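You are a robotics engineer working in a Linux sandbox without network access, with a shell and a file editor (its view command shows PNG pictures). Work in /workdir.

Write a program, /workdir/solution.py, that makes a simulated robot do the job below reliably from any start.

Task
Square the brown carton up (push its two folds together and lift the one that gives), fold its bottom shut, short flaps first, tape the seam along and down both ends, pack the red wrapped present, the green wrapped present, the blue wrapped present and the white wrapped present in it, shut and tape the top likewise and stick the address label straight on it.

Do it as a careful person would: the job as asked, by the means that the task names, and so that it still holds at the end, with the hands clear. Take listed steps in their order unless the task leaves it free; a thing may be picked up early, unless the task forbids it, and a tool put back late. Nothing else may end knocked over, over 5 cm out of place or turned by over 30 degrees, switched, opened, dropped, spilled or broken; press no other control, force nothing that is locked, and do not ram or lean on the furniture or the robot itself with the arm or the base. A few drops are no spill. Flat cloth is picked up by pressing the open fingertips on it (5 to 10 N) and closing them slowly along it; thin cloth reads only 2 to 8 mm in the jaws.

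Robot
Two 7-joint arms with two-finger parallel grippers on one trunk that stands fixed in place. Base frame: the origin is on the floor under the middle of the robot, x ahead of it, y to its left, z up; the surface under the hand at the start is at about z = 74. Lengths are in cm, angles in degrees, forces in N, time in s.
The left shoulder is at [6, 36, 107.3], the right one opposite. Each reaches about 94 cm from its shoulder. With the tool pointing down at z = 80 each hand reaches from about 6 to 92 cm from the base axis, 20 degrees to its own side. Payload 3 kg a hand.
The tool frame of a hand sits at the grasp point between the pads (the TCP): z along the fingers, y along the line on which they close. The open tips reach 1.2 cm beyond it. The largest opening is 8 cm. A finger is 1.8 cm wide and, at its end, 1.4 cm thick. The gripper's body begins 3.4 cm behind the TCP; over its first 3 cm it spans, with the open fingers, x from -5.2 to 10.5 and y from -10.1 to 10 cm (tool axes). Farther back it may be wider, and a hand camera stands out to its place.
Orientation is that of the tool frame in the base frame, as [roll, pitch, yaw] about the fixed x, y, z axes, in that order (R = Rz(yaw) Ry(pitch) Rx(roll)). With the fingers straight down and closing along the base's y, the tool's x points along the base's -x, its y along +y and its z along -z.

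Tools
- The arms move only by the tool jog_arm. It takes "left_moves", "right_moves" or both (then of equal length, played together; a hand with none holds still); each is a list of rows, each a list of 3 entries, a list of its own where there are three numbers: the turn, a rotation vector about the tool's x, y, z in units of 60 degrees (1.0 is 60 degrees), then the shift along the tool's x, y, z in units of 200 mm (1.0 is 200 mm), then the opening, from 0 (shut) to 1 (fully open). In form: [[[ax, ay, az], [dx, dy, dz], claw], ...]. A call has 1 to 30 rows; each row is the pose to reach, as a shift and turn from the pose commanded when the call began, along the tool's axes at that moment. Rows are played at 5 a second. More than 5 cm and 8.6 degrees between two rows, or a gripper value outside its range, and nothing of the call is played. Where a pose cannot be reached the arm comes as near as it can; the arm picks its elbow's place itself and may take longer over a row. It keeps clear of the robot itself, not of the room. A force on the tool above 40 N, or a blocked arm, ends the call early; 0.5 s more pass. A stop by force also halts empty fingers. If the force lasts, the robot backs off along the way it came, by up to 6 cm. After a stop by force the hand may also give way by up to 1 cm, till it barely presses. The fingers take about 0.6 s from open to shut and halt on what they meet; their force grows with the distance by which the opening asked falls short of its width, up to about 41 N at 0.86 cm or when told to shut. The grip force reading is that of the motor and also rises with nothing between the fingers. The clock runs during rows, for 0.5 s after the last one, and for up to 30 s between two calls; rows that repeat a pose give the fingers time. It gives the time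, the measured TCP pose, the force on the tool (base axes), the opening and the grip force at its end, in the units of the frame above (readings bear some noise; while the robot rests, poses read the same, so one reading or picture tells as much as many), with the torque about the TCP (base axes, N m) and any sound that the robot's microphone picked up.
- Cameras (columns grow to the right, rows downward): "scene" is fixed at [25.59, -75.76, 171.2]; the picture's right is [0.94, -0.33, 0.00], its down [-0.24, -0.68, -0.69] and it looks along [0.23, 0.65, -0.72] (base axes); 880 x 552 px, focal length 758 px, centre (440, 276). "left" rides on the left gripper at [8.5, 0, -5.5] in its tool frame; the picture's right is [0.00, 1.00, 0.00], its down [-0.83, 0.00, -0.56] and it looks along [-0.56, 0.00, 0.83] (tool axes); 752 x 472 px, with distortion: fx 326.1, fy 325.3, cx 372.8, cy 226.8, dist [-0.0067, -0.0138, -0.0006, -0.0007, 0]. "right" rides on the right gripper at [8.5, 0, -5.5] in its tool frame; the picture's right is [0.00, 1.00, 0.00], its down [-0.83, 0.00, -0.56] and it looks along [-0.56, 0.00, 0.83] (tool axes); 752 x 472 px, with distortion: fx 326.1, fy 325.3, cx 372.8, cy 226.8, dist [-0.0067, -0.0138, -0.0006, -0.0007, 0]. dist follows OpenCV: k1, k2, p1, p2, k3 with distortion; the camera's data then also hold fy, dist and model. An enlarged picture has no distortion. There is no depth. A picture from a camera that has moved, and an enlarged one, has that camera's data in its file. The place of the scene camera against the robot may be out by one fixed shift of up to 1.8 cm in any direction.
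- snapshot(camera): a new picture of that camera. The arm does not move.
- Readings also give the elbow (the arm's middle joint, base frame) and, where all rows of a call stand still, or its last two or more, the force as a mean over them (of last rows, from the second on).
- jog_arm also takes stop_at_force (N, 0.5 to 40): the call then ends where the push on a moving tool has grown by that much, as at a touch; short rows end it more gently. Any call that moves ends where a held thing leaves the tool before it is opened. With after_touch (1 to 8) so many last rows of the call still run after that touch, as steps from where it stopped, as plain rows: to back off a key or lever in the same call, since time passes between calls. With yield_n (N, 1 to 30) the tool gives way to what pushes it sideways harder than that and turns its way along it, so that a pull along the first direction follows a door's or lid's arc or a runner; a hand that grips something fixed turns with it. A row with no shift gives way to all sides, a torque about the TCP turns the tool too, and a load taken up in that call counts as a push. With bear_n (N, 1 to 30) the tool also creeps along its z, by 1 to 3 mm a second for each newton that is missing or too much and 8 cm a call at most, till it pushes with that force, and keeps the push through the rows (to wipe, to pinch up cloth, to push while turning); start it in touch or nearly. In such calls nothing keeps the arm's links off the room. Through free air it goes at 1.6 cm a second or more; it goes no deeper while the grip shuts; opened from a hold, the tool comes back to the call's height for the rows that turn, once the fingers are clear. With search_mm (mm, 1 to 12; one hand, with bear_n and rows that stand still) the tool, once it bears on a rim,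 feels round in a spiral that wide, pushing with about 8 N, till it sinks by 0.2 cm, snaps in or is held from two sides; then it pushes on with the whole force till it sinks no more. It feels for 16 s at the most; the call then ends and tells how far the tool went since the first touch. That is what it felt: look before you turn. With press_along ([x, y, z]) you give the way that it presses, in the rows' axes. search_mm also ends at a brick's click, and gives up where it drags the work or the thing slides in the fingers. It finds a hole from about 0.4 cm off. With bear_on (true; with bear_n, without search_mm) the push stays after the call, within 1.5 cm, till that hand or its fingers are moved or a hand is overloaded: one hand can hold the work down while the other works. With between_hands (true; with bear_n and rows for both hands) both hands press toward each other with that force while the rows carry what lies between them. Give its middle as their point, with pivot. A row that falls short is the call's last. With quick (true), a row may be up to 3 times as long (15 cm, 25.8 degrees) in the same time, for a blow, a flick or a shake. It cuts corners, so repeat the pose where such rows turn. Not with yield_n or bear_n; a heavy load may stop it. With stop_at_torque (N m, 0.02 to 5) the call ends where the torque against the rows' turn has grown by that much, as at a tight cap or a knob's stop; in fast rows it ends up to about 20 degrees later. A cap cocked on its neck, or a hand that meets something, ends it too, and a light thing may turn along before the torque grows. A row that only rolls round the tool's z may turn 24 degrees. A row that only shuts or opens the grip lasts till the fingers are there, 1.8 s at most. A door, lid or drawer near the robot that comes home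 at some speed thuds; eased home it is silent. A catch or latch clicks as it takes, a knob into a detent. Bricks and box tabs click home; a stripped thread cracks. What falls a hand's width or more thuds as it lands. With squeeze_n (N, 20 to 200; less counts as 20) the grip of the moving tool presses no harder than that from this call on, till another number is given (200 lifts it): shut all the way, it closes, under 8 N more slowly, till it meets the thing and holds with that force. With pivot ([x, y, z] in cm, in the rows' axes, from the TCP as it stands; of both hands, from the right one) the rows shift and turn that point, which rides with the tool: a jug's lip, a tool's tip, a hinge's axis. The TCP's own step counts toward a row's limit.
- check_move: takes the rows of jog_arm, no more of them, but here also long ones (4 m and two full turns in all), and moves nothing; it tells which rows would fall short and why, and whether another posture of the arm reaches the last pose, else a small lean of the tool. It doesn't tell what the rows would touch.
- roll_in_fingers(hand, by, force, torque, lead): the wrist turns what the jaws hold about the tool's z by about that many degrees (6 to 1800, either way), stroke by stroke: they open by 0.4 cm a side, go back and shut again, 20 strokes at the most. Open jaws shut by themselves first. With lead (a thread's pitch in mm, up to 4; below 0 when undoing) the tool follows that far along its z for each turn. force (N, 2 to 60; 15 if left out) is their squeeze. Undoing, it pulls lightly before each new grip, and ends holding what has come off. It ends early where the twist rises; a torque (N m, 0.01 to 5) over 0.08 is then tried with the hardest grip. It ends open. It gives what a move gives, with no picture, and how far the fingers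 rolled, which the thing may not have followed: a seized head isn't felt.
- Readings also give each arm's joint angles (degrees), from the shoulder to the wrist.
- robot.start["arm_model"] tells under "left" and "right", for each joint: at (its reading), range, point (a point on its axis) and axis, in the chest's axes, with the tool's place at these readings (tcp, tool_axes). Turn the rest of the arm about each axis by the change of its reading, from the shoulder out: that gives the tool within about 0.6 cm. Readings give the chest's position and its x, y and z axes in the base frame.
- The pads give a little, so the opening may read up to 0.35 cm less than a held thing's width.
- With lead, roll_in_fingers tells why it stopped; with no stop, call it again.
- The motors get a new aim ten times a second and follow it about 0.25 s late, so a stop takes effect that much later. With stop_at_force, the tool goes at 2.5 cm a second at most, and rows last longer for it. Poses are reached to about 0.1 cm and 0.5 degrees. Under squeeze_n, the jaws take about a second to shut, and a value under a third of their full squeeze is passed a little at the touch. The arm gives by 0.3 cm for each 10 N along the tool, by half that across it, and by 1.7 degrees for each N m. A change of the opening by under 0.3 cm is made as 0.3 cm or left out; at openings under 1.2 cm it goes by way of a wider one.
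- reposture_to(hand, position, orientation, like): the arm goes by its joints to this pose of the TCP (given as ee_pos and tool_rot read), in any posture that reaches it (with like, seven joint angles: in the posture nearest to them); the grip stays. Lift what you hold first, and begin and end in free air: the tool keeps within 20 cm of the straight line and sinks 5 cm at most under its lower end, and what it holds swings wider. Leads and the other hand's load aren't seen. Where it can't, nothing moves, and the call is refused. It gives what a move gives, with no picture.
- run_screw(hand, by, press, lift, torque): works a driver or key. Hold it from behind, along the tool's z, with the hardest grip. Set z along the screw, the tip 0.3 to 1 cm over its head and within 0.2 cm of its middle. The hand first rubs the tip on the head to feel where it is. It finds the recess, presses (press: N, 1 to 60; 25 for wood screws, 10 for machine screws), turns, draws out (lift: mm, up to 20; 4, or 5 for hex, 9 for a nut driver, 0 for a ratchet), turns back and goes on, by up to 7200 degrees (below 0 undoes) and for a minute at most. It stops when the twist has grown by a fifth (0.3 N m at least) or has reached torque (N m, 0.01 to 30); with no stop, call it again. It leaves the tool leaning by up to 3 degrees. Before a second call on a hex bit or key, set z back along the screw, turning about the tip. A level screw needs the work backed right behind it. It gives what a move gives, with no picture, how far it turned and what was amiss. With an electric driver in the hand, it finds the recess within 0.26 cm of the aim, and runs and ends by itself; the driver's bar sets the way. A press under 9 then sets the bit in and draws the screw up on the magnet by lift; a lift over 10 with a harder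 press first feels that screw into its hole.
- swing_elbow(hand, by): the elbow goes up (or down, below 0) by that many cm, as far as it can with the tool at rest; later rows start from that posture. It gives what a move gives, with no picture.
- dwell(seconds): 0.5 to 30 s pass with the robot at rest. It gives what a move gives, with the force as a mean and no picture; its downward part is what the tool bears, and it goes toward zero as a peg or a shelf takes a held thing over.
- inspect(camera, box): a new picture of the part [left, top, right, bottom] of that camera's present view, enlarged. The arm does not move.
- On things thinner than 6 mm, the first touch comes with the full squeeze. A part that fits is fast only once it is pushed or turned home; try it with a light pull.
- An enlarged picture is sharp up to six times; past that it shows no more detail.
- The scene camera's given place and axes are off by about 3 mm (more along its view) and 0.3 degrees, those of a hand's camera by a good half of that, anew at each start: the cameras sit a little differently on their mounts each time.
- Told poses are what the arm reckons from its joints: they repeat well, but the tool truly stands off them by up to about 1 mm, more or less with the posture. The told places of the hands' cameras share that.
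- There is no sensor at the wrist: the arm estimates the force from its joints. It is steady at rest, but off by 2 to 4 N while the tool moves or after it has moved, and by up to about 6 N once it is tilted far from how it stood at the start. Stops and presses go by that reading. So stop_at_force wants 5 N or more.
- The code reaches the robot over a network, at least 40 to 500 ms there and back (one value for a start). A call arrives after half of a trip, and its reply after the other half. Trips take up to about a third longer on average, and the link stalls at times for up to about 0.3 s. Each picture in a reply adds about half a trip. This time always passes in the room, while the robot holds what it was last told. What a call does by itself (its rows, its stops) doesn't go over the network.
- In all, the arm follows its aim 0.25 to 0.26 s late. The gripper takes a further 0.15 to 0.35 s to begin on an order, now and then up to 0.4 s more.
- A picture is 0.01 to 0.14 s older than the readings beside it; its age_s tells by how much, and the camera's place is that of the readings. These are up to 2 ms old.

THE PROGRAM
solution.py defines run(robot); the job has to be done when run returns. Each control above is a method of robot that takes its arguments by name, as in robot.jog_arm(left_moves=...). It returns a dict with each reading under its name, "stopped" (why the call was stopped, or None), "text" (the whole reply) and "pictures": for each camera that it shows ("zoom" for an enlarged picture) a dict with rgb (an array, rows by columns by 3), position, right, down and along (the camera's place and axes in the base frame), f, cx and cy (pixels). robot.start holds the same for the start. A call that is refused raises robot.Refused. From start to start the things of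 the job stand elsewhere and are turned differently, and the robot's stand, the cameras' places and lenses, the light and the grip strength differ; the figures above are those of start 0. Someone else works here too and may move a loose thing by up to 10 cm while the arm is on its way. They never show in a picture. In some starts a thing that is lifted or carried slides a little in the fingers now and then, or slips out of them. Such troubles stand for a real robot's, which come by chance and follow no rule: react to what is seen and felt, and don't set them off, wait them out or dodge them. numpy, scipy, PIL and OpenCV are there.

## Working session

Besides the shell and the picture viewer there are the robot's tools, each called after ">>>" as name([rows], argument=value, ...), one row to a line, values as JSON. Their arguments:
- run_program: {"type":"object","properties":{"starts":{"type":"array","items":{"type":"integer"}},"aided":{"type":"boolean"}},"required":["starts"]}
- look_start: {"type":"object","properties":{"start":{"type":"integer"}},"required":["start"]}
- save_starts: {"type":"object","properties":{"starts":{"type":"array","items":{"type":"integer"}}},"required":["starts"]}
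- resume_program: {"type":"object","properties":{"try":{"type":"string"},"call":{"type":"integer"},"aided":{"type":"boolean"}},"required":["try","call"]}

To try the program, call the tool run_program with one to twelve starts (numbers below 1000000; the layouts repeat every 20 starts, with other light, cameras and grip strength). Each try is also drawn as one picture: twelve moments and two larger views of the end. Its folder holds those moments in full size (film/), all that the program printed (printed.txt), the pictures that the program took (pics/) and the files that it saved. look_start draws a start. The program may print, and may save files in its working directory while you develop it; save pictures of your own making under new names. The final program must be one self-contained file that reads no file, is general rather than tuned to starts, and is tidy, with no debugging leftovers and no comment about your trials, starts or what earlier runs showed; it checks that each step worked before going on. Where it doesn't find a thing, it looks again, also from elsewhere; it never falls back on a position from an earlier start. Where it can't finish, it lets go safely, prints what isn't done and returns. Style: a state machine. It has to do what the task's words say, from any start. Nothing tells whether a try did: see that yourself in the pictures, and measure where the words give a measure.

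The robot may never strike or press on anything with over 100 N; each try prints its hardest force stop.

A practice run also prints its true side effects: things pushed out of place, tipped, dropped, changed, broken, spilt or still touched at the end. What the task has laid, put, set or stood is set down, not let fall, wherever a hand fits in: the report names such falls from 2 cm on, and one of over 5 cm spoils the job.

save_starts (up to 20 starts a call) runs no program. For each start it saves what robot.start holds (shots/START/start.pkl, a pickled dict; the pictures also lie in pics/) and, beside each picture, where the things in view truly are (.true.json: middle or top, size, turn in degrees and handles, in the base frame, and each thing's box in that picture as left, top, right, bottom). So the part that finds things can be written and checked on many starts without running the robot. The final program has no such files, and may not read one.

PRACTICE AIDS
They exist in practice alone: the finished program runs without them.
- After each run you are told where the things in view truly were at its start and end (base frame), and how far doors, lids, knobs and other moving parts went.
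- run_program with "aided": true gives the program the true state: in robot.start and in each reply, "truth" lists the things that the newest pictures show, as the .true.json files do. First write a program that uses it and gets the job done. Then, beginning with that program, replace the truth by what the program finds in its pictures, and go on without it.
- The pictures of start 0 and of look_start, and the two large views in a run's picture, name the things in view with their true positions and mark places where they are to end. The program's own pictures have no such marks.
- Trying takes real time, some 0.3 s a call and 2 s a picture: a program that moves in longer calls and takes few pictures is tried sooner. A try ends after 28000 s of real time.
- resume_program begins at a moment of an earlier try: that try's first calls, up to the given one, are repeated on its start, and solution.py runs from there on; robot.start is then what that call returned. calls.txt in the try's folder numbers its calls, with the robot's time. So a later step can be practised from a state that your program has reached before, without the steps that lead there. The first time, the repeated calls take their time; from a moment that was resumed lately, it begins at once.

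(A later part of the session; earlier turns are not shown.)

View /workdir/runs/085_start330/film.png

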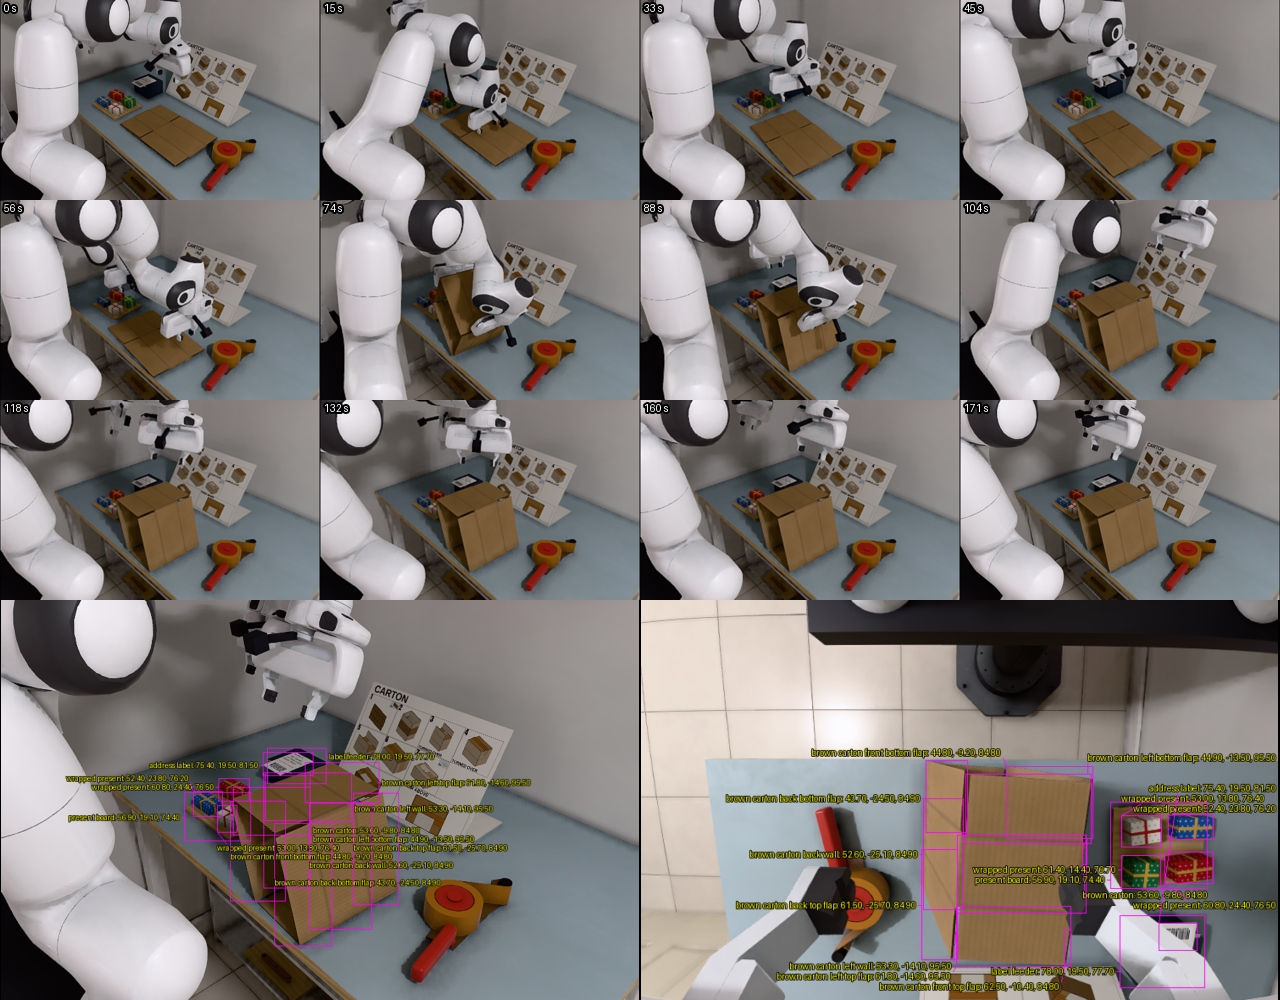

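```bash
cd /workdir; ls; ls runs | tail -15; cat runs/085_start341/brief.txt | cut -c1-220 | tail -70
```

```text
dev
pics
runs
shots
solution.py
src
start0
tools
view
084_start321
084_start322
084_start323
085_start324
085_start325
085_start326
085_start327
085_start328
085_start329
085_start330
085_start331
085_start335
085_start336
085_start337
085_start341
 #205 find_present blue NONE true[50.6,24.0,76.2]138.0 tilt0
 #208 find_present blue NONE true[50.6,24.0,76.2]138.0 tilt0
 #214 carton [50.7,-12.5,21.9] z84 sh-1 L[-68,-65] S[5,0] m0.93 | err [0.4,-0.1,0.0] -0.1 th88 [-65,-65,0,1]
 #220 carton [50.6,-12.3,22.4] z84 sh-2 L[-68,-70] S[6,0] m0.82 | err [0.4,0.1,0.0] 0.4 th88 [-65,-65,0,1]
>pack #220 t493 
  tumbled white [3.2 4.6 5.6]
 #225 find_present white [44.5,29.4,144.0] err[1.5,-1.0,-1.0] z76.4
 #228 find_present white NONE true[43.0,30.4,76.4]145.0 tilt0
 #234 carton [50.7,-12.5,21.7] z84 sh-0 L[-68,-65] S[4,2] m0.90 | err [0.4,-0.1,0.0] -0.3 th88 [-65,-65,0,1]
 #240 carton [50.6,-12.2,22.4] z84 sh-2 L[-68,-68] S[6,0] m0.81 | err [0.4,0.1,0.0] 0.4 th88 [-65,-65,0,1]
>pack #240 t532 
 #254 carton [50.7,-12.5,21.9] z84 sh-1 L[-68,-65] S[5,0] m0.92 | err [0.4,-0.1,0.0] -0.1 th88 [-65,-65,0,1]
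 #260 carton [50.6,-12.2,22.4] z84 sh-2 L[-68,-68] S[6,0] m0.81 | err [0.4,0.1,0.0] 0.4 th88 [-65,-65,0,1]
>raise_long_flaps #260 t569 r[0.1,-3.4,2.1]t0 g[0.1,3.5,2.3]t0 b[0.1,-3.7,5.2]t0 w[0.1,3.8,5.8]t0
 #270 carton [50.6,-12.2,22.1] z84 sh-2 L[-8,-8] S[6,0] m0.85 | err [0.4,0.1,0.0] 0.1 th88 [-7,-6,0,1]
>fold_short_flaps #270 t589 
 #280 carton [45.2,-9.4,90.9] z84 sh-1 L[-8,-6] S[3,0] m0.92 | err [0.2,-0.2,0.0] 0.9 th88 [-7,-6,0,1]
 #291 carton [45.3,-9.2,90.3] z84 sh-0 L[-10,-6] S[64,63] m0.82 | err [0.2,-0.1,0.0] 1.3 th88 [-7,-6,61,60]
>fold_long_flaps #291 t638 
 #301 carton [44.1,-10.1,27.8] z84 sh-1 L[-8,-6] S[60,66] m0.69 | err [-0.2,0.1,0.0] -0.2 th88 [-7,-6,61,60]
#308 gap 2.1 box-f1
#314 gap 1.5 box-box
#315 gap 1.3 
#317 gap 1.8 
#319 swing ['views_across:1324'] y38 [-109,16,158,135,-5,52,-13] None
#319 ['views_across:1324', 'measure:1332'] left hand out of reach, approached as far as the arm can:row 1
 #324 carton [44.7,-9.9,28.2] z84 sh-2 L[43,42] S[85,88] m0.80 | err [0.3,0.1,0.0] 0.2 th88 [39,39,88,88]
>hold_flaps_shut #324 t722 
 #330 carton [44.3,-10.0,27.8] z84 sh-2 L[90,89] S[90,90] m0.88 | err [0.0,0.2,0.0] -0.2 th88 [89,89,90,90]
>take_gun #330 t735 
>tape #337 t752 
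#338 ['carry_gun:1715', 'run_tape:1730'] stopped in row 14 (right hand): the held thing left the tool; the commanded pose is now the measured one
TROUBLE #338 tape stopped in row 14 (right hand): the held thing left the tool
>look_again #343 t768 
>fetch_gun #343 t768 
#364 ['see_fallen_gun:1599', 'fetch_gun:1610'] right hand out of reach, approached as far as the arm can:row 1 (row 1: the arm would meet the other arm; short by 1.6 cm and 7.0 degrees)
TROUBLE #364 fetch_gun right hand out of reach, approached as far as the arm can
>look_again #365 t803 
>fetch_gun #365 t803 
#390 ['see_fallen_gun:1599', 'fetch_gun:1610'] right hand out of reach, approached as far as the arm can:row 1 (row 1: the arm would meet the other arm; short by 1.7 cm and 8.0 degrees)
TROUBLE #390 fetch_gun right hand out of reach, approached as far as the arm can
>look_again #391 t845 
>fetch_gun #391 t845 
#416 ['see_fallen_gun:1599', 'fetch_gun:1610'] right hand out of reach, approached as far as the arm can:row 1 (row 1: the arm would meet the other arm; short by 1.7 cm and 8.0 degrees)
TROUBLE #416 fetch_gun right hand out of reach, approached as far as the arm can
>look_again #417 t889 
>fetch_gun #417 t889 
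#441 ['see_fallen_gun:1599', 'fetch_gun:1610'] right hand out of reach, approached as far as the arm can:row 2 (row 2: the arm would meet the other arm; short by 0.3 cm and 1.0 degrees)
TROUBLE #441 fetch_gun right hand out of reach, approached as far as the arm can
>look_again #442 t931 
>fetch_gun #442 t931 
#466 ['see_fallen_gun:1599', 'fetch_gun:1610'] right hand out of reach, approached as far as the arm can:row 2 (row 2: the arm would meet the other arm; short by 0.5 cm and 2.0 degrees)
TROUBLE #466 fetch_gun right hand out of reach, approached as far as the arm can
>look_again #467 t972 
>fetch_gun #467 t972 
#490 ['see_fallen_gun:1599', 'fetch_gun:1610'] right hand out of reach, approached as far as the arm can:row 2 (row 2: the arm would meet the other arm; short by 0.7 cm and 3.0 degrees)
TROUBLE #490 fetch_gun right hand out of reach, approached as far as the arm can
>look_again #491 t1013 
>fetch_gun #491 t1013 
#510 ['see_fallen_gun:1599', 'fetch_gun:1610'] right hand out of reach, approached as far as the arm can:row 2 (row 2: the arm would meet the other arm; short by 0.8 cm and 4.0 degrees)
TROUBLE #510 fetch_gun right hand out of reach, approached as far as the arm can
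>look_again #511 t1050 
>fetch_gun #511 t1050 
#530 ['see_fallen_gun:1599', 'fetch_gun:1610'] right hand out of reach, approached as far as the arm can:row 2 (row 2: the arm would meet the other arm; short by 0.8 cm and 4.0 degrees)
TROUBLE #530 fetch_gun right hand out of reach, approached as far as the arm can
>look_again #531 t1089 
>fetch_gun #531 t1089 
#550 ['see_fallen_gun:1599', 'fetch_gun:1610'] right hand out of reach, approached as far as the arm can:row 2 (row 2: the arm would meet the other arm; short by 1.0 cm and 5.0 degrees)
TROUBLE #550 fetch_gun right hand out of reach, approached as far as the arm can
END #551 t1127 real2149 elbow45/54 margin(0, 'rJ7#465') done8
```

```bash
cd /workdir; cat src/p8_job.py
```

```text
# ---------------------------------------------------------------- the job

STEPS = ('square the carton', 'fold the bottom', 'tape the bottom', *(f'pack the {name} present' for name in PRESENTS),
         'fold the top', 'tape the top', 'put the tape gun back', 'stick the label on')
SURVEYS = (((50, 16, 126, 3), (44, -26, 126, 18)), ((40, 24, 128, 10), (56, -34, 128, 2)),
           ((54, 6, 122, 6), (38, -22, 128, 8)))

# The hand's body fits the carton only along its middle, so the presents go there in two stacks, the right one first.
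# For each layer and stack: the hand's lean, its offset along the present and its place across the carton.
STOWAGE = (((15, 1.6, 0.3), (20, -1.0, 2.7)), ((0, 1.4, -2.0), (10, -1.0, 2.7)))
FLOOR = 0.5


def sweep(*stations, step=5):
    """Values in steps from the first station through the others, without the first."""
    return [value for first, last in zip(stations, stations[1:])
            for value in np.linspace(first, last, int(np.ceil(np.abs(np.subtract(last, first)).max() / step)) + 1)[1:]]


def expect(condition, complaint):
    if not condition:
        raise Trouble(complaint)


class Job:
    """Each state looks at what it needs, acts, checks the result and returns the next state."""

    def __init__(self, robot):
        self.arms, self.scene, self.done = Arms(robot), Scene(), set()
        self.flat = self.carton = self.place = None  # the carton flat, standing, and where it is to be taped
        self.views = []  # the pictures in which the standing carton was last seen
        self.overbend = 18  # how far past upright the long flaps are pushed so that they stay upright
        self.gun_grip, self.rips = None, 0  # the hand in the gun's frame; rips heard on the walls, until checked
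        self.stacks, self.blocked = ([], []), []  # heights of the packed presents; grasps that met something
        self.lifted, self.jams = False, 0  # of the present that is being packed
        self.skew = None  # of the hand against the label
        self.setbacks, self.bends, self.regrips = Counter(), 0, 0

    @property
    def end(self):
        """The end of the carton that is up."""
        return 'bottom' if self.carton.frame.p[2] > ON_FLAPS - 1 else 'top'

    def unpacked(self):
        return [name for name in PRESENTS if f'pack the {name} present' not in self.done]

    def next_state(self):
        """What the standing carton needs next, as it was last seen."""
        long, short = self.carton.long.values(), self.carton.short.values()
        if 'stick the label on' in self.done:
            return None
        if self.rips:
            return self.check_taped
        if f'tape the {self.end}' in self.done:
            return self.turn_over if self.end == 'bottom' else self.tidy_gun
        if self.lifted and find_inside(self.views, self.unpacked()[0], self.carton.frame) is not None:
            return self.take_out
        if self.end == 'top' and self.unpacked():
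            return self.pack if max(long) < -45 else self.open_long_flaps
        if min(long) > 26:
            return self.hold_flaps_shut
        if min(short) > 45:
            return self.fold_long_flaps
        lowest, highest = (-14, -2) if self.end == 'top' or self.setbacks['fold_short_flaps'] else (-14, 6)
        return self.fold_short_flaps if lowest < min(long) and max(long) < highest else self.raise_long_flaps

    # ---- looking

    def clear_height(self):
        return (self.carton.frame.p[2] if self.carton else ON_FLAPS) + 12

    def clutter(self):
        return [frame @ solid for frame, solid in self.scene.small_things()]

    def overview(self, which=0):
        self.arms.travel(self.clear_height(), **{hand: aim_camera(vec(x, y, z), (x + ahead, y, TABLE), -X).jaws(8)
                                                 for hand, (x, y, z, ahead) in zip(HANDS, SURVEYS[which])})
        self.arms.unwind()
        return [self.arms.look(hand) for hand in HANDS]

    def views_across(self, centre, z, yaw=65):
        self.arms.travel(self.clear_height(), **{hand: overlook(sign, centre, z, yaw) for hand, sign in SIGN.items()})
        self.arms.unwind()
        return [self.arms.look(hand, self.clutter()) for hand in HANDS]

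    def measure(self, *guesses):
        """Look at the standing carton and keep whichever guess, once fitted, shows it best."""
        frame = guesses[0].frame
        for yaw, rise, match in ((65, 28, 0.6), (45, 34, 0.6), (55, 24, 0.5)):
            self.views = self.views_across(frame.p, min(frame.p[2] + rise, 121), yaw)
            carton = best_carton(self.views, guesses, match)
            if carton:
                self.carton = carton
                return
        raise Trouble('the carton is not seen as expected')

    def stand_by(self):
        """The right hand goes where it is out of the left one's way and has the carton in view."""
        self.arms.travel(self.clear_height(), right=overlook(-1, self.carton.frame.p - 16 * Y, TABLE + 38))

    def carton_stayed(self):
        """A glance from the right hand, since somebody may have moved the carton."""
        seen = best_carton([self.arms.look(RIGHT, self.clutter())], [self.carton])
        return bool(seen) and seen.frame.gap(self.carton.frame)[0] < 1.5

    def taken(self):
        """Where no present and no board can be."""
        scene = self.scene
        solids = [rectangle(0, scene.edge, -90, 90), rectangle(0, 120, scene.left_end, 90)]
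        solids += gun_solids(scene.gun) + [scene.feeder @ FEEDER, scene.label @ LABEL]
        solids += [scene.leaflet @ rectangle(-0.5, 30, -25, 25)] if scene.leaflet else []
        return solids + (self.carton.solids()[:1] if self.carton else [self.flat @ FLAT])

    # ---- states

    def survey(self):
        scene, views = self.scene, []
        for which in range(len(SURVEYS)):
            views += self.overview(which)
            scene.edge, scene.right_end, scene.left_end = find_table(views)
            self.arms.wall = scene.left_end
            scene.leaflet = find_leaflet(views, scene.edge)
            scene.gun = scene.gun_home = find_gun(views)
            scene.label = scene.feeder = find_label(views)
            self.flat = find_flat_carton(views)
            if self.flat and scene.gun and scene.label:
                scene.board = find_board(views, self.taken())
            if scene.board:
                scene.presents = {name: find_present(views[-2], name, scene.board, self.taken()) for name in PRESENTS}
                if all(scene.presents.values()) and scene.leaflet:
                    break
        expect(scene.board, 'the things of the job were not all found')
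        return self.slide_carton

    def find_flat_again(self):
        for which in range(len(SURVEYS)):
            flat = find_flat_carton(self.overview(which))
            if flat:
                self.flat = flat
                return
        raise Trouble('the flat carton was not found')

    def follow_flat(self, hands):
        """True if the flat carton still lies about where it was seen."""
        flat = follow_flat_carton([self.arms.look(hand, self.clutter()) for hand in hands], self.flat)
        if flat and self.flat.gap(flat)[0] < 2 and self.flat.gap(flat)[1] < 5:
            self.flat = flat
            return True
        self.find_flat_again()
        return False

    def slide_carton(self):
        """Slide the flat carton to where both hands fit beside its folds, the one that gives on the left."""
        arms, goal = self.arms, self.scene.place_for_squaring(self.flat)
        for _ in range(4):
            shift, turn = self.flat.gap(goal)
            if shift < 1.2 and turn < 4:
                break
            midway = self.flat.toward(goal, 0.5).yaw
            press = Pose([0, 0, 2.3], down(wrap(midway - 45, 180) + 45 - midway), 8)
            arms.travel(TABLE + 20, left=overlook(1, goal.p + 20 * Y, TABLE + 42), right=self.flat @ press.up(12))
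            if not self.follow_flat(HANDS):
                continue
            arms.move(right=self.flat @ press.up(1), step=2.5)
            arms.move(right=self.flat @ press.up(-0.6), step=0.3)
            arms.move(right=[frame @ press.up(-0.6) for frame in self.scene.way_to_slide(self.flat, goal)],
                      step=1, turn=3)
            self.find_flat_again()
        expect(self.flat.gap(goal)[0] < 3 and self.flat.gap(goal)[1] < 10, 'the flat carton did not slide')
        return self.square

    def square(self):
        """Push the folds together, lift the one that gives, and open the tube past square so that it stays open."""
        arms = self.arms
        arms.travel(TABLE + 20, **{hand: self.flat @ beside_fold(sign, 1, 16) for hand, sign in SIGN.items()})
        if not self.follow_flat(HANDS):
            return self.slide_carton if self.setback(self.slide_carton, 'the flat carton has moved') else None
        flat, preload = self.flat, 0.72 + 0.05 * self.setbacks['square']
        arms.move_both(flat, beside_fold, [(1, 4)], step=2.5)
        expect(not arms.move_both(flat, beside_fold, [(1, 1.4)], step=0.5, stop_at_force=10),
               'a hand met something beside the carton')
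        arms.move_both(flat, beside_fold, [-preload], step=0.25)
        arms.move(left=[flat @ fold_lifted(angle, preload) for angle in sweep(0, 35, step=1.5)])
        arms.move_both(flat, folds_opened, sweep((37.5, 0, 0), (60, 25, 10), (90, 40, 20), (115, 60, 32), step=3.5))
        try:
            arms.move_both(flat, folds_opened, sweep((115, 60, 32), (136, 78, 42), step=2), stop_at_force=15)
        finally:
            back = sweep((122, 66, 35), (110, 57, 30), (85, 40, 22), (66, 30, 20), step=3.5)
            arms.move_both(flat, folds_opened, back)
        arms.move(left=arms.aim[LEFT].moved(flat.R @ vec(-8, 0, 4)),
                  right=arms.aim[RIGHT].moved(flat.R @ vec(3, 0, 10)), step=0.8)
        return self.stand_up

    def stand_up(self):
        """Pinch the upper bottom flap and set the tube on its top flaps, its long walls across the robot."""
        arms = self.arms
        tube = find_lying_carton(self.views_across(self.flat.p, TABLE + 40), self.flat)
        if tube is None:
            self.find_flat_again()
            return self.slide_carton if self.setback(self.square, 'the carton did not open') else None
        x, y, yaw, corner = tube
        crease = level(x, y, yaw) @ level(2 * HALF_WIDTH * cos(corner), -5.05, 90, SKIN + 2 * HALF_WIDTH * sin(corner))
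        self.place = self.scene.place_for_taping(ON_FLAPS, self.flat.p)
        arms.travel(TABLE + 28, left=crease @ at_lying_flap(12, 12, 40), right=overlook(-1, self.place.p - 22 * Y, 112))
        arms.move(left=crease @ [at_lying_flap(11.5, 0.5), at_lying_flap(5.3, 0)], step=2)
        arms.move(left=[crease @ at_lying_flap(5.3, rise, 62, opening)
                        for rise, opening in ((0.3, 3), (0.8, 1.5)) + ((1.5, 0),) * 4])
        expect(arms.pose[LEFT].opening > 0.15, 'the flap was missed')
        on_flap = Pose([-HALF_WIDTH * cos(corner), -HALF_WIDTH * sin(corner), 5.65], down(180), 0)
        pinch = within_reach(LEFT, level(*self.place.p[:2], 90, ON_FLAPS) @ on_flap.up(8)).up(-8)
        with arms.carrying():
            arms.move(left=[crease @ at_lying_flap(5.3, 9, 62, 0), crease @ at_lying_flap(1, 16, 40, 0), pinch.up(8)],
                      step=2, turn=5)
            arms.move(left=pinch.up(2.5), step=1.5)
        arms.move(left=pinch.up(-1.2), step=0.4, stop_at_force=6)
        arms.grip(LEFT, 4)
        self.measure(Carton(pinch @ on_flap.inv(), 85 - corner))
        self.done.add('square the carton')
        return self.next_state()

    def turn_carton(self, goal):
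        """Pinch the right long flap and carry the open carton to the goal frame."""
        arms = self.arms
        for _ in range(3):
            carton = self.carton
            shift, turn = carton.frame.gap(goal)
            if shift < 2 and turn < 6:
                return
            pinch = pinch_right_flap(carton.long[-1])
            arms.travel(self.clear_height() + 2, left=overlook(1, goal.p + 14 * Y, self.clear_height() + 10),
                        right=carton.frame @ pinch.up(4))
            missed = arms.move(right=carton.frame @ pinch, step=0.5, stop_at_force=10) or arms.grip(RIGHT, 0) < 0.15
            if not missed:
                pinch = pinch.jaws(0)
                arms.move(right=[carton.frame.toward(goal, share) @ pinch.up(0.6) for share in np.linspace(0, 1, 17)]
                          + [goal @ pinch], step=1.5)
                carton = carton.placed(goal)
            arms.grip(RIGHT, 4)
            self.measure(carton)
        raise Trouble('the carton did not turn')

    def fold_short_flaps(self):
        """Both at once and past level, so that they stay well bent."""
        arms = self.arms
        if self.end == 'top':
            self.place = self.scene.place_for_taping(ON_BOTTOM, self.carton.frame.p)
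        self.turn_carton(level(*self.place.p[:2], 90, self.place.p[2]))
        frame = self.carton.frame
        y = np.clip(4.1 - FLAP * sin(self.carton.long[1]), 3.7, 5.7)  # the long flap passes between fingers and camera
        arms.travel(self.clear_height(), **{hand: frame @ at_short(sign, y, -4, 12) for hand, sign in SIGN.items()})
        arms.move_both(frame, at_short, [(y, -3.5, 4)], step=2)
        arms.move_both(frame, push_short, [(y, angle) for angle in (0, *sweep(0, 128))], step=0.6, stop_at_force=20)
        reached = (frame.inv() @ arms.aim[LEFT]).p
        angle = np.clip(bearing([reached[2], 11 - reached[0]]), 0, 90)
        arms.move_both(frame, push_short, [(y, share * angle) for share in (1, 0.7, 0.45)], step=1)
        arms.move_both(frame, at_short, [(y, 0, 12)])
        self.measure(Carton(frame, 2, self.carton.long.values(), (60, 60)))
        expect(min(self.carton.short.values()) > 45, 'the short flaps did not fold')
        return self.next_state()

    def fold_long_flaps(self):
        """Upright short flaps would wedge the long ones, so they are held down until the right one covers them."""
        arms = self.arms
        if self.carton.long[-1] < 15:
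            self.turn_carton(self.place)
        frame, (left, right), x = self.carton.frame, self.carton.long.values(), self.carton.between_short_flaps(4.4)

        def edge(side, first, last):
            return [frame @ on_long_edge(side, angle) for angle in sweep(first, last, step=4)]
        first = press_short_flaps(x, 11, 0) if right < 35 else on_long_edge(1, left, 4)
        arms.travel(self.clear_height(), left=frame @ first, right=frame @ on_long_edge(-1, right, 4, 33))
        if right < 35:
            arms.move(left=frame @ press_short_flaps(x, 6, 0), step=2.5)
            arms.move(left=frame @ [press_short_flaps(x, 0, 0), press_short_flaps(x, -1, 8)], step=0.8)
        arms.move(right=frame @ on_long_edge(-1, right, 0.6), step=1.5)
        arms.move(right=frame @ on_long_edge(-1, right), step=0.3)
        if right < 35:
< truncated lines 280-603 >
...' places up to date; how far the wanted one was from where it was believed."""
        presents, before = self.scene.presents, self.scene.presents[wanted]
        presents[wanted] = None
        for name in self.unpacked():
            found = (find_present(view, name, self.scene.board, self.taken()) for view in views)
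            presents[name] = next(filter(None, found), presents[name])
        return before.frame.gap(presents[wanted].frame)[0] if before and presents[wanted] else np.inf

    def reach_for(self, name):
        """Come down over the present until it is seen right between the fingers; False if the carton is in the way."""
        arms, scene, rise = self.arms, self.scene, 13
        searches = iter(range(-1, len(SURVEYS)))
        for _ in range(10):
            if scene.presents[name]:
                grasp = self.grasp_for(name).jaws(8)
                hemmed_in = room_beside(self.carton, grasp) < 0.3
                rise = 18 if hemmed_in else rise
                if rise < 13:
                    arms.travel(TABLE + 16, left=grasp.up(13))
                else:
                    arms.travel(TABLE + 25, left=aloft(grasp))
                arms.move(left=grasp.up(rise), step=2.5)
                error = self.see_presents([arms.look(LEFT)], name)
                if rise != 13 and error < 1:
                    return not hemmed_in
                rise = 4 if error < 3 else 13
            elif (which := next(searches, 0)) < 0:
                arms.travel(TABLE + 25, left=aloft(overlook(1, scene.board.p, TABLE)))
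                self.see_presents([arms.look(LEFT)], name)
            else:
                self.see_presents(self.overview(which), name)
                self.stand_by()
        raise Trouble(f'the {name} present was not found')

    def fetch_present(self, name):
        """It lies too close to the carton for an upright hand, so a leaning one takes it to the board."""
        frame, size = self.scene.presents[name]
        way = self.clearest(name, [
            [frame @ level(0, 0, turn + skew, 0) @ tool(size[2] * Z, leaning(0, lean), 8, (back - 0.6) * Z)
             for back in (0, 3, 6, 14)]
            for turn in range(0, 360, 90) if abs(rot(Z, turn) @ size)[1] < 6
            for skew in (0, -20, 20) for lean in (0, -15, -30, 15, 30, 45)])
        self.arms.travel(TABLE + 25, left=way[-1])
        self.arms.move(left=way[0], step=0.5, stop_at_force=10)
        self.put_on_board(name, frame, size, way[-1].p - way[0].p + Z)

    def put_on_board(self, name, frame, size, way_out):
        """Grip the present that stands on this frame, take it out that way and set it down where the board has room."""
        arms, scene = self.arms, self.scene
        expect(arms.grip(LEFT, 0, squeeze_n=20) > 2.4, f'the {name} present was missed')
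        held, opening = arms.aim[LEFT], min(arms.pose[LEFT].opening + 1.6, 8)
        scene.presents[name], grip = None, frame.inv() @ held
        place = scene.place_on_board(frame.yaw, grip.jaws(opening), size, self.carton)
        with arms.carrying():
            arms.move(left=[held.up(0.5), held.moved(way_out)], step=0.5, stop_at_force=20)
            arms.travel(TABLE + 25, left=place @ grip.up(5))
        arms.move(left=place @ grip.up(-2), step=0.4, stop_at_force=7)
        arms.grip(LEFT, opening)
        scene.presents[name], self.lifted = Present(place, size), False

    def topple(self, name):
        """A present that has come to stand on its end is too tall for the carton."""
        frame, size = self.scene.presents[name]
        turns = (0, 180) if size[0] < size[1] else (90, 270)
        pushes = [[frame @ level(0, 0, turn, 0) @ Pose([x, 0, size[2] + 0.2], down(yaw), 0)
                   for x in (-min(size) / 2 - 1.6, 2)] for turn in turns for yaw in (0, 180)]
        start, end = self.clearest(name, pushes)
        self.arms.travel(TABLE + 20, left=start.up(2))
        self.arms.move(left=[start, end, end.up(3)], step=0.6, stop_at_force=10)

    def push_stack_aside(self):
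        """Push the right stack's upper present over to the wall, to make room for the left stack."""
        floor, top = self.carton.frame.at_height(TABLE), FLOOR + sum(self.stacks[0])
        way = [floor @ Pose([0, y, top + z], leaning(-90, lean), 2)
               for y, z, lean in ((3.8, 2.2, 24), (3.8, 0.3, 24), (0.8, 0.3, 16), (1.5, 1.1, 17))]
        self.arms.move(left=[self.arms.aim[LEFT].at_height(way[0].p[2]), *way], step=0.7, stop_at_force=15)
        self.arms.move(left=self.arms.aim[LEFT].at_height(TABLE + 25), step=2.5)

    def count_packed(self, name):
        self.scene.presents[name], self.lifted, self.jams = None, False, 0
        self.done.add(f'pack the {name} present')

    def pack(self):
        arms, name, stack = self.arms, self.unpacked()[0], self.next_stack()
        self.stand_by()
        if self.jams and stack:
            arms.travel(TABLE + 25, left=self.stowed(1, 0).at_height(TABLE + 16).jaws(2))
            self.push_stack_aside()
        if not self.reach_for(name):
            self.fetch_present(name)
            raise Trouble(f'the {name} present lay too close to the carton')
        (frame, size), grasp = self.scene.presents[name], self.grasp_for(name)
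        if size[2] > 5.2:
            self.topple(name)
            raise Trouble(f'the {name} present stood on its end')
        width, stowed = abs(grasp.R[:, 1] @ frame.R) @ size, self.stowed(stack, size[2])
        arms.move(left=grasp.up(3), step=2.5)
        if arms.move(left=grasp, step=0.5, stop_at_force=10):
            self.blocked.append(grasp)
            raise Trouble(f'the hand met something on its way to the {name} present')
        expect(abs(arms.grip(LEFT, 0, squeeze_n=20) - width) < 0.5, f'the {name} present was missed')
        self.lifted = True
        with arms.carrying():
            arms.move(left=grasp.jaws(0).up(3), step=1.5)
            arms.move(left=[grasp.jaws(0).up(11), aloft(grasp.jaws(0)), stowed.at_height(TABLE + 25)])
            expect(self.carton_stayed(), 'the carton has moved')
            arms.move(left=stowed.at_height(TABLE + 16), step=2.5)
            arms.move(left=stowed, step=0.5, stop_at_force=12)
            if arms.aim[LEFT].p[2] > (ON_BOTTOM - 1.2 if self.jams else stowed.p[2] + 1.5):
                self.jams += 1
                raise Trouble(f'the {name} present does not go in')
        expect(abs(arms.pose[LEFT].opening - width) < 0.5, f'the {name} present slipped out')
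        arms.grip(LEFT, min(width + 1.2, 8))
        self.stacks[stack].append(size[2])
        self.count_packed(name)
        if not stack and len(self.stacks[0]) == 1:
            self.push_stack_aside()
        self.measure(self.carton)
        return self.next_state()

    def take_out(self):
        """A present that fell into the carton goes back to the board; where the hand cannot get at it, it stays."""
        name, frame = self.unpacked()[0], self.carton.frame
        x, y, _ = find_inside(self.views, name, frame) + 0.6 * X
        stack, size = int(y > 0), vec(*PRESENTS[name])
        if abs(x) > 4 or self.setbacks['take_out'] % 3 == 2:
            self.stacks[stack].extend([size[2]] * int(abs(x) < 4))
            self.count_packed(name)
            return self.next_state()
        grasp = self.stowed(stack, size[2]).moved(np.clip(x, -0.8, 0.8) * frame.R[:, 0]).jaws(8)
        self.stand_by()
        self.arms.travel(TABLE + 25, left=grasp.at_height(TABLE + 16))
        self.arms.move(left=grasp, step=0.5, stop_at_force=10)
        under_hand = level(*grasp.p[:2], facing(grasp), grasp.p[2] + 0.6 - size[2])
        self.put_on_board(name, under_hand, size, (TABLE + 16 - self.arms.aim[LEFT].p[2]) * Z)
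        return self.look_again

    def raise_long_flaps(self):
        """Bring the long flaps back to just outside upright, where the short ones pass between them."""
        arms, frame, angles = self.arms, self.carton.frame, self.carton.long
        self.bends += 1
        expect(self.bends % 5, 'the long flaps do not stay upright')
        if min(angles.values()) <= -14:
            first = min(angles.values()) - 10
            outside = against_flap(first - 5, 8.5, 30, 0.9, 1)
            arms.travel(self.clear_height(), **{hand: frame @ at_long(sign, outside[0] - 1, 14, 15)
                                                for hand, sign in SIGN.items()})
            arms.move_both(frame, at_long, [(*outside, 30)], step=2.5)
            arms.move_both(frame, push_long_in, [first, *sweep(first, self.overbend, step=7)])
            arms.move_both(frame, at_long, [(-7, 7, 35)], step=1.5)
            self.overbend += 4
        else:
            arms.travel(self.clear_height(), **{hand: frame @ at_long(sign, 2.7, 12, 22)
                                                for hand, sign in SIGN.items()})
            arms.move_both(frame, at_long, [(2.7, 6.2, 22)], step=2)
            arms.move_both(frame, push_long_out, [-12], step=0.5)
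            arms.move_both(frame, at_long, [(2, 6.2, 18)])
            self.overbend = 14
        self.measure(Carton(frame, self.carton.shear, (-5, -5), self.carton.short.values()))
        return self.next_state()

    def take_label(self):
        arms, scene = self.arms, self.scene
        self.stand_by()
        for rise in (17, 17, 30, 17):
            arms.travel(self.clear_height(), left=scene.label @ Pose([-4, 0, rise], down(-60), 8))
            label = find_label([arms.look(LEFT)])
            settled = label is not None and rise < 20 and label.gap(scene.label)[0] < 2
            scene.label = scene.feeder = label or scene.label
            if settled:
                break
        if not settled and self.skew is not None:
            return self.press_label
        expect(settled, 'the label was not found')
        expect(self.carton_stayed(), 'the carton has moved')
        self.skew = np.clip((22 + left_wrist_bend(label @ under_label(0, 0, 0, 0))) / 1.75, 0, 22)

        def under(*stations):
            return [label @ under_label(self.skew, *station) for station in stations]
        beside = label @ level(-3, -14, 15, 0) @ under_label(self.skew, 0, 14, 3.5)  # keeps the wrist bent
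        arms.move(left=[Pose(beside.p, down(-60), 3.5), beside, *under((-1.5, 6, 3.5))])
        arms.move(left=under((-1, -1.4, 3.5), (1, -1.1, 3.5), (1.3, 0.3, 3.5), (1.9, 1.6, 3.5)), step=0.6)
        with suppress(Trouble):  # the label jolts the fingers as they close on it
            arms.move(left=under(*((1.9, 1.6, opening) for opening in sweep(3.5, 0, step=0.5))), squeeze_n=200)
        arms.grip(LEFT, 0)
        arms.move(left=under((2.2, 3, 0), (2.8, 6, 0), (3, 13, 0)), step=0.6)
        return self.lay_label

    def lay_label(self):
        """Stand the label on its far end on the left flap, tip it down flat and draw the finger off its glue."""
        arms, frame, skew = self.arms, self.carton.frame, self.skew
        arms.travel(TABLE, left=frame @ tip_label(skew, 57).up(8))
        arms.move(left=frame @ tip_label(skew, 57).up(1), step=1.5)
        arms.move(left=[frame @ tip_label(skew, angle) for angle in (57, *sweep(57, 0))], step=0.6)
        arms.grip(LEFT, 1.2)
        arms.move(left=[arms.aim[LEFT].moved(frame.R @ vec(-back, 0, -1)) for back in (1.3, 4.5)], step=0.3)
        arms.move(left=arms.aim[LEFT].moved(frame.R @ vec(-3, 0, 5)), step=1)
        return self.press_label

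    def see_label(self, guess=None):
        frame = self.carton.frame
        self.arms.travel(self.clear_height(), left=frame @ Pose([-0.5, 0.6, LID + 14], down(-90), 8))
        return find_label_on_lid(self.arms.look(LEFT), guess or frame @ level(-0.5, 3.6, 0, LID))

    def press_label(self):
        arms, label = self.arms, self.see_label()
        if not label:
            self.measure(self.carton)  # the glue on the finger may have drawn the carton along
            label = self.see_label()
        if not label:
            return self.regrip_label
        for x in (4, 0, -4):
            press = label @ tool([x, 0, 0], down(0), 3)
            arms.move(left=press.up(2), step=2.5)
            arms.move(left=press.up(-0.8), step=0.3, stop_at_force=10)
            arms.move(left=press.up(2), step=1)
        label = self.see_label(label)
        expect(label and abs(wrap(label.yaw - self.carton.frame.yaw, 180)) < 8, 'the label does not lie straight')
        self.done.add('stick the label on')
        return self.stand_clear

    def regrip_label(self):
        """A label that is not on the carton may cling to a finger: let it hang straight and shut the jaws on it."""
        self.regrips += 1
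        expect(self.regrips % 3, 'the label is not on the carton')
        above = self.carton.frame @ tool([0, 3.6, LID + 18], leaning(-90, self.skew), 1.2)
        self.arms.travel(self.clear_height(), left=above)
        self.arms.call('dwell', seconds=3)
        self.arms.grip(LEFT, 0)
        return self.lay_label

    def stand_clear(self):
        self.arms.move(left=self.arms.aim[LEFT].up(10))

    # ---- setbacks

    def setback(self, state, reason):
        """Note it; True while the state is worth another try."""
        print(f'{state.__name__}: {reason}')
        self.setbacks[state.__name__] += 1
        tries = 9 if state in (self.square, self.pack, self.tape, self.fetch_gun) else 4
        return self.setbacks[state.__name__] < tries

    def let_go(self):
        """Each hand rises and leaves the other one's side; the left one may have to wait for the right one."""
        arms = self.arms
        for hand in (LEFT, RIGHT, LEFT):
            try:
                arms.withdraw(hand, self.clear_height())
                if SIGN[hand] * arms.aim[hand].p[1] < -10:
                    arms.move(**{hand: arms.aim[hand].moved(-arms.aim[hand].p[1] * Y)}, step=2.5)
            except Trouble as trouble:
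                print(f'letting go: {trouble}')

    def look_again(self):
        if not self.scene.board:
            return self.survey
        if not self.carton:
            return self.stand_up
        all_taped = self.end == 'top' and (self.rips or 'tape the top' in self.done)
        if not self.scene.gun and not (all_taped and self.setbacks['fetch_gun'] > 7):
            return self.fetch_gun
        guesses = [self.carton]
        if self.end == 'bottom' and 'tape the bottom' in self.done:
            guesses.insert(0, Carton(self.carton.frame.at_height(ON_BOTTOM)))
        self.measure(*guesses)
        return self.next_state()

    def run(self, state):
        while state:
            try:
                state = state()
            except Exception as trouble:
                state = self.look_again if self.setback(state, trouble) else None
                self.let_go()
        self.let_go()
        left_over = [step for step in STEPS if step not in self.done]
        print('Not done: ' + ', '.join(left_over) if left_over else 'All done.')


def run(robot):
    job = Job(robot)
    job.run(job.survey)
```

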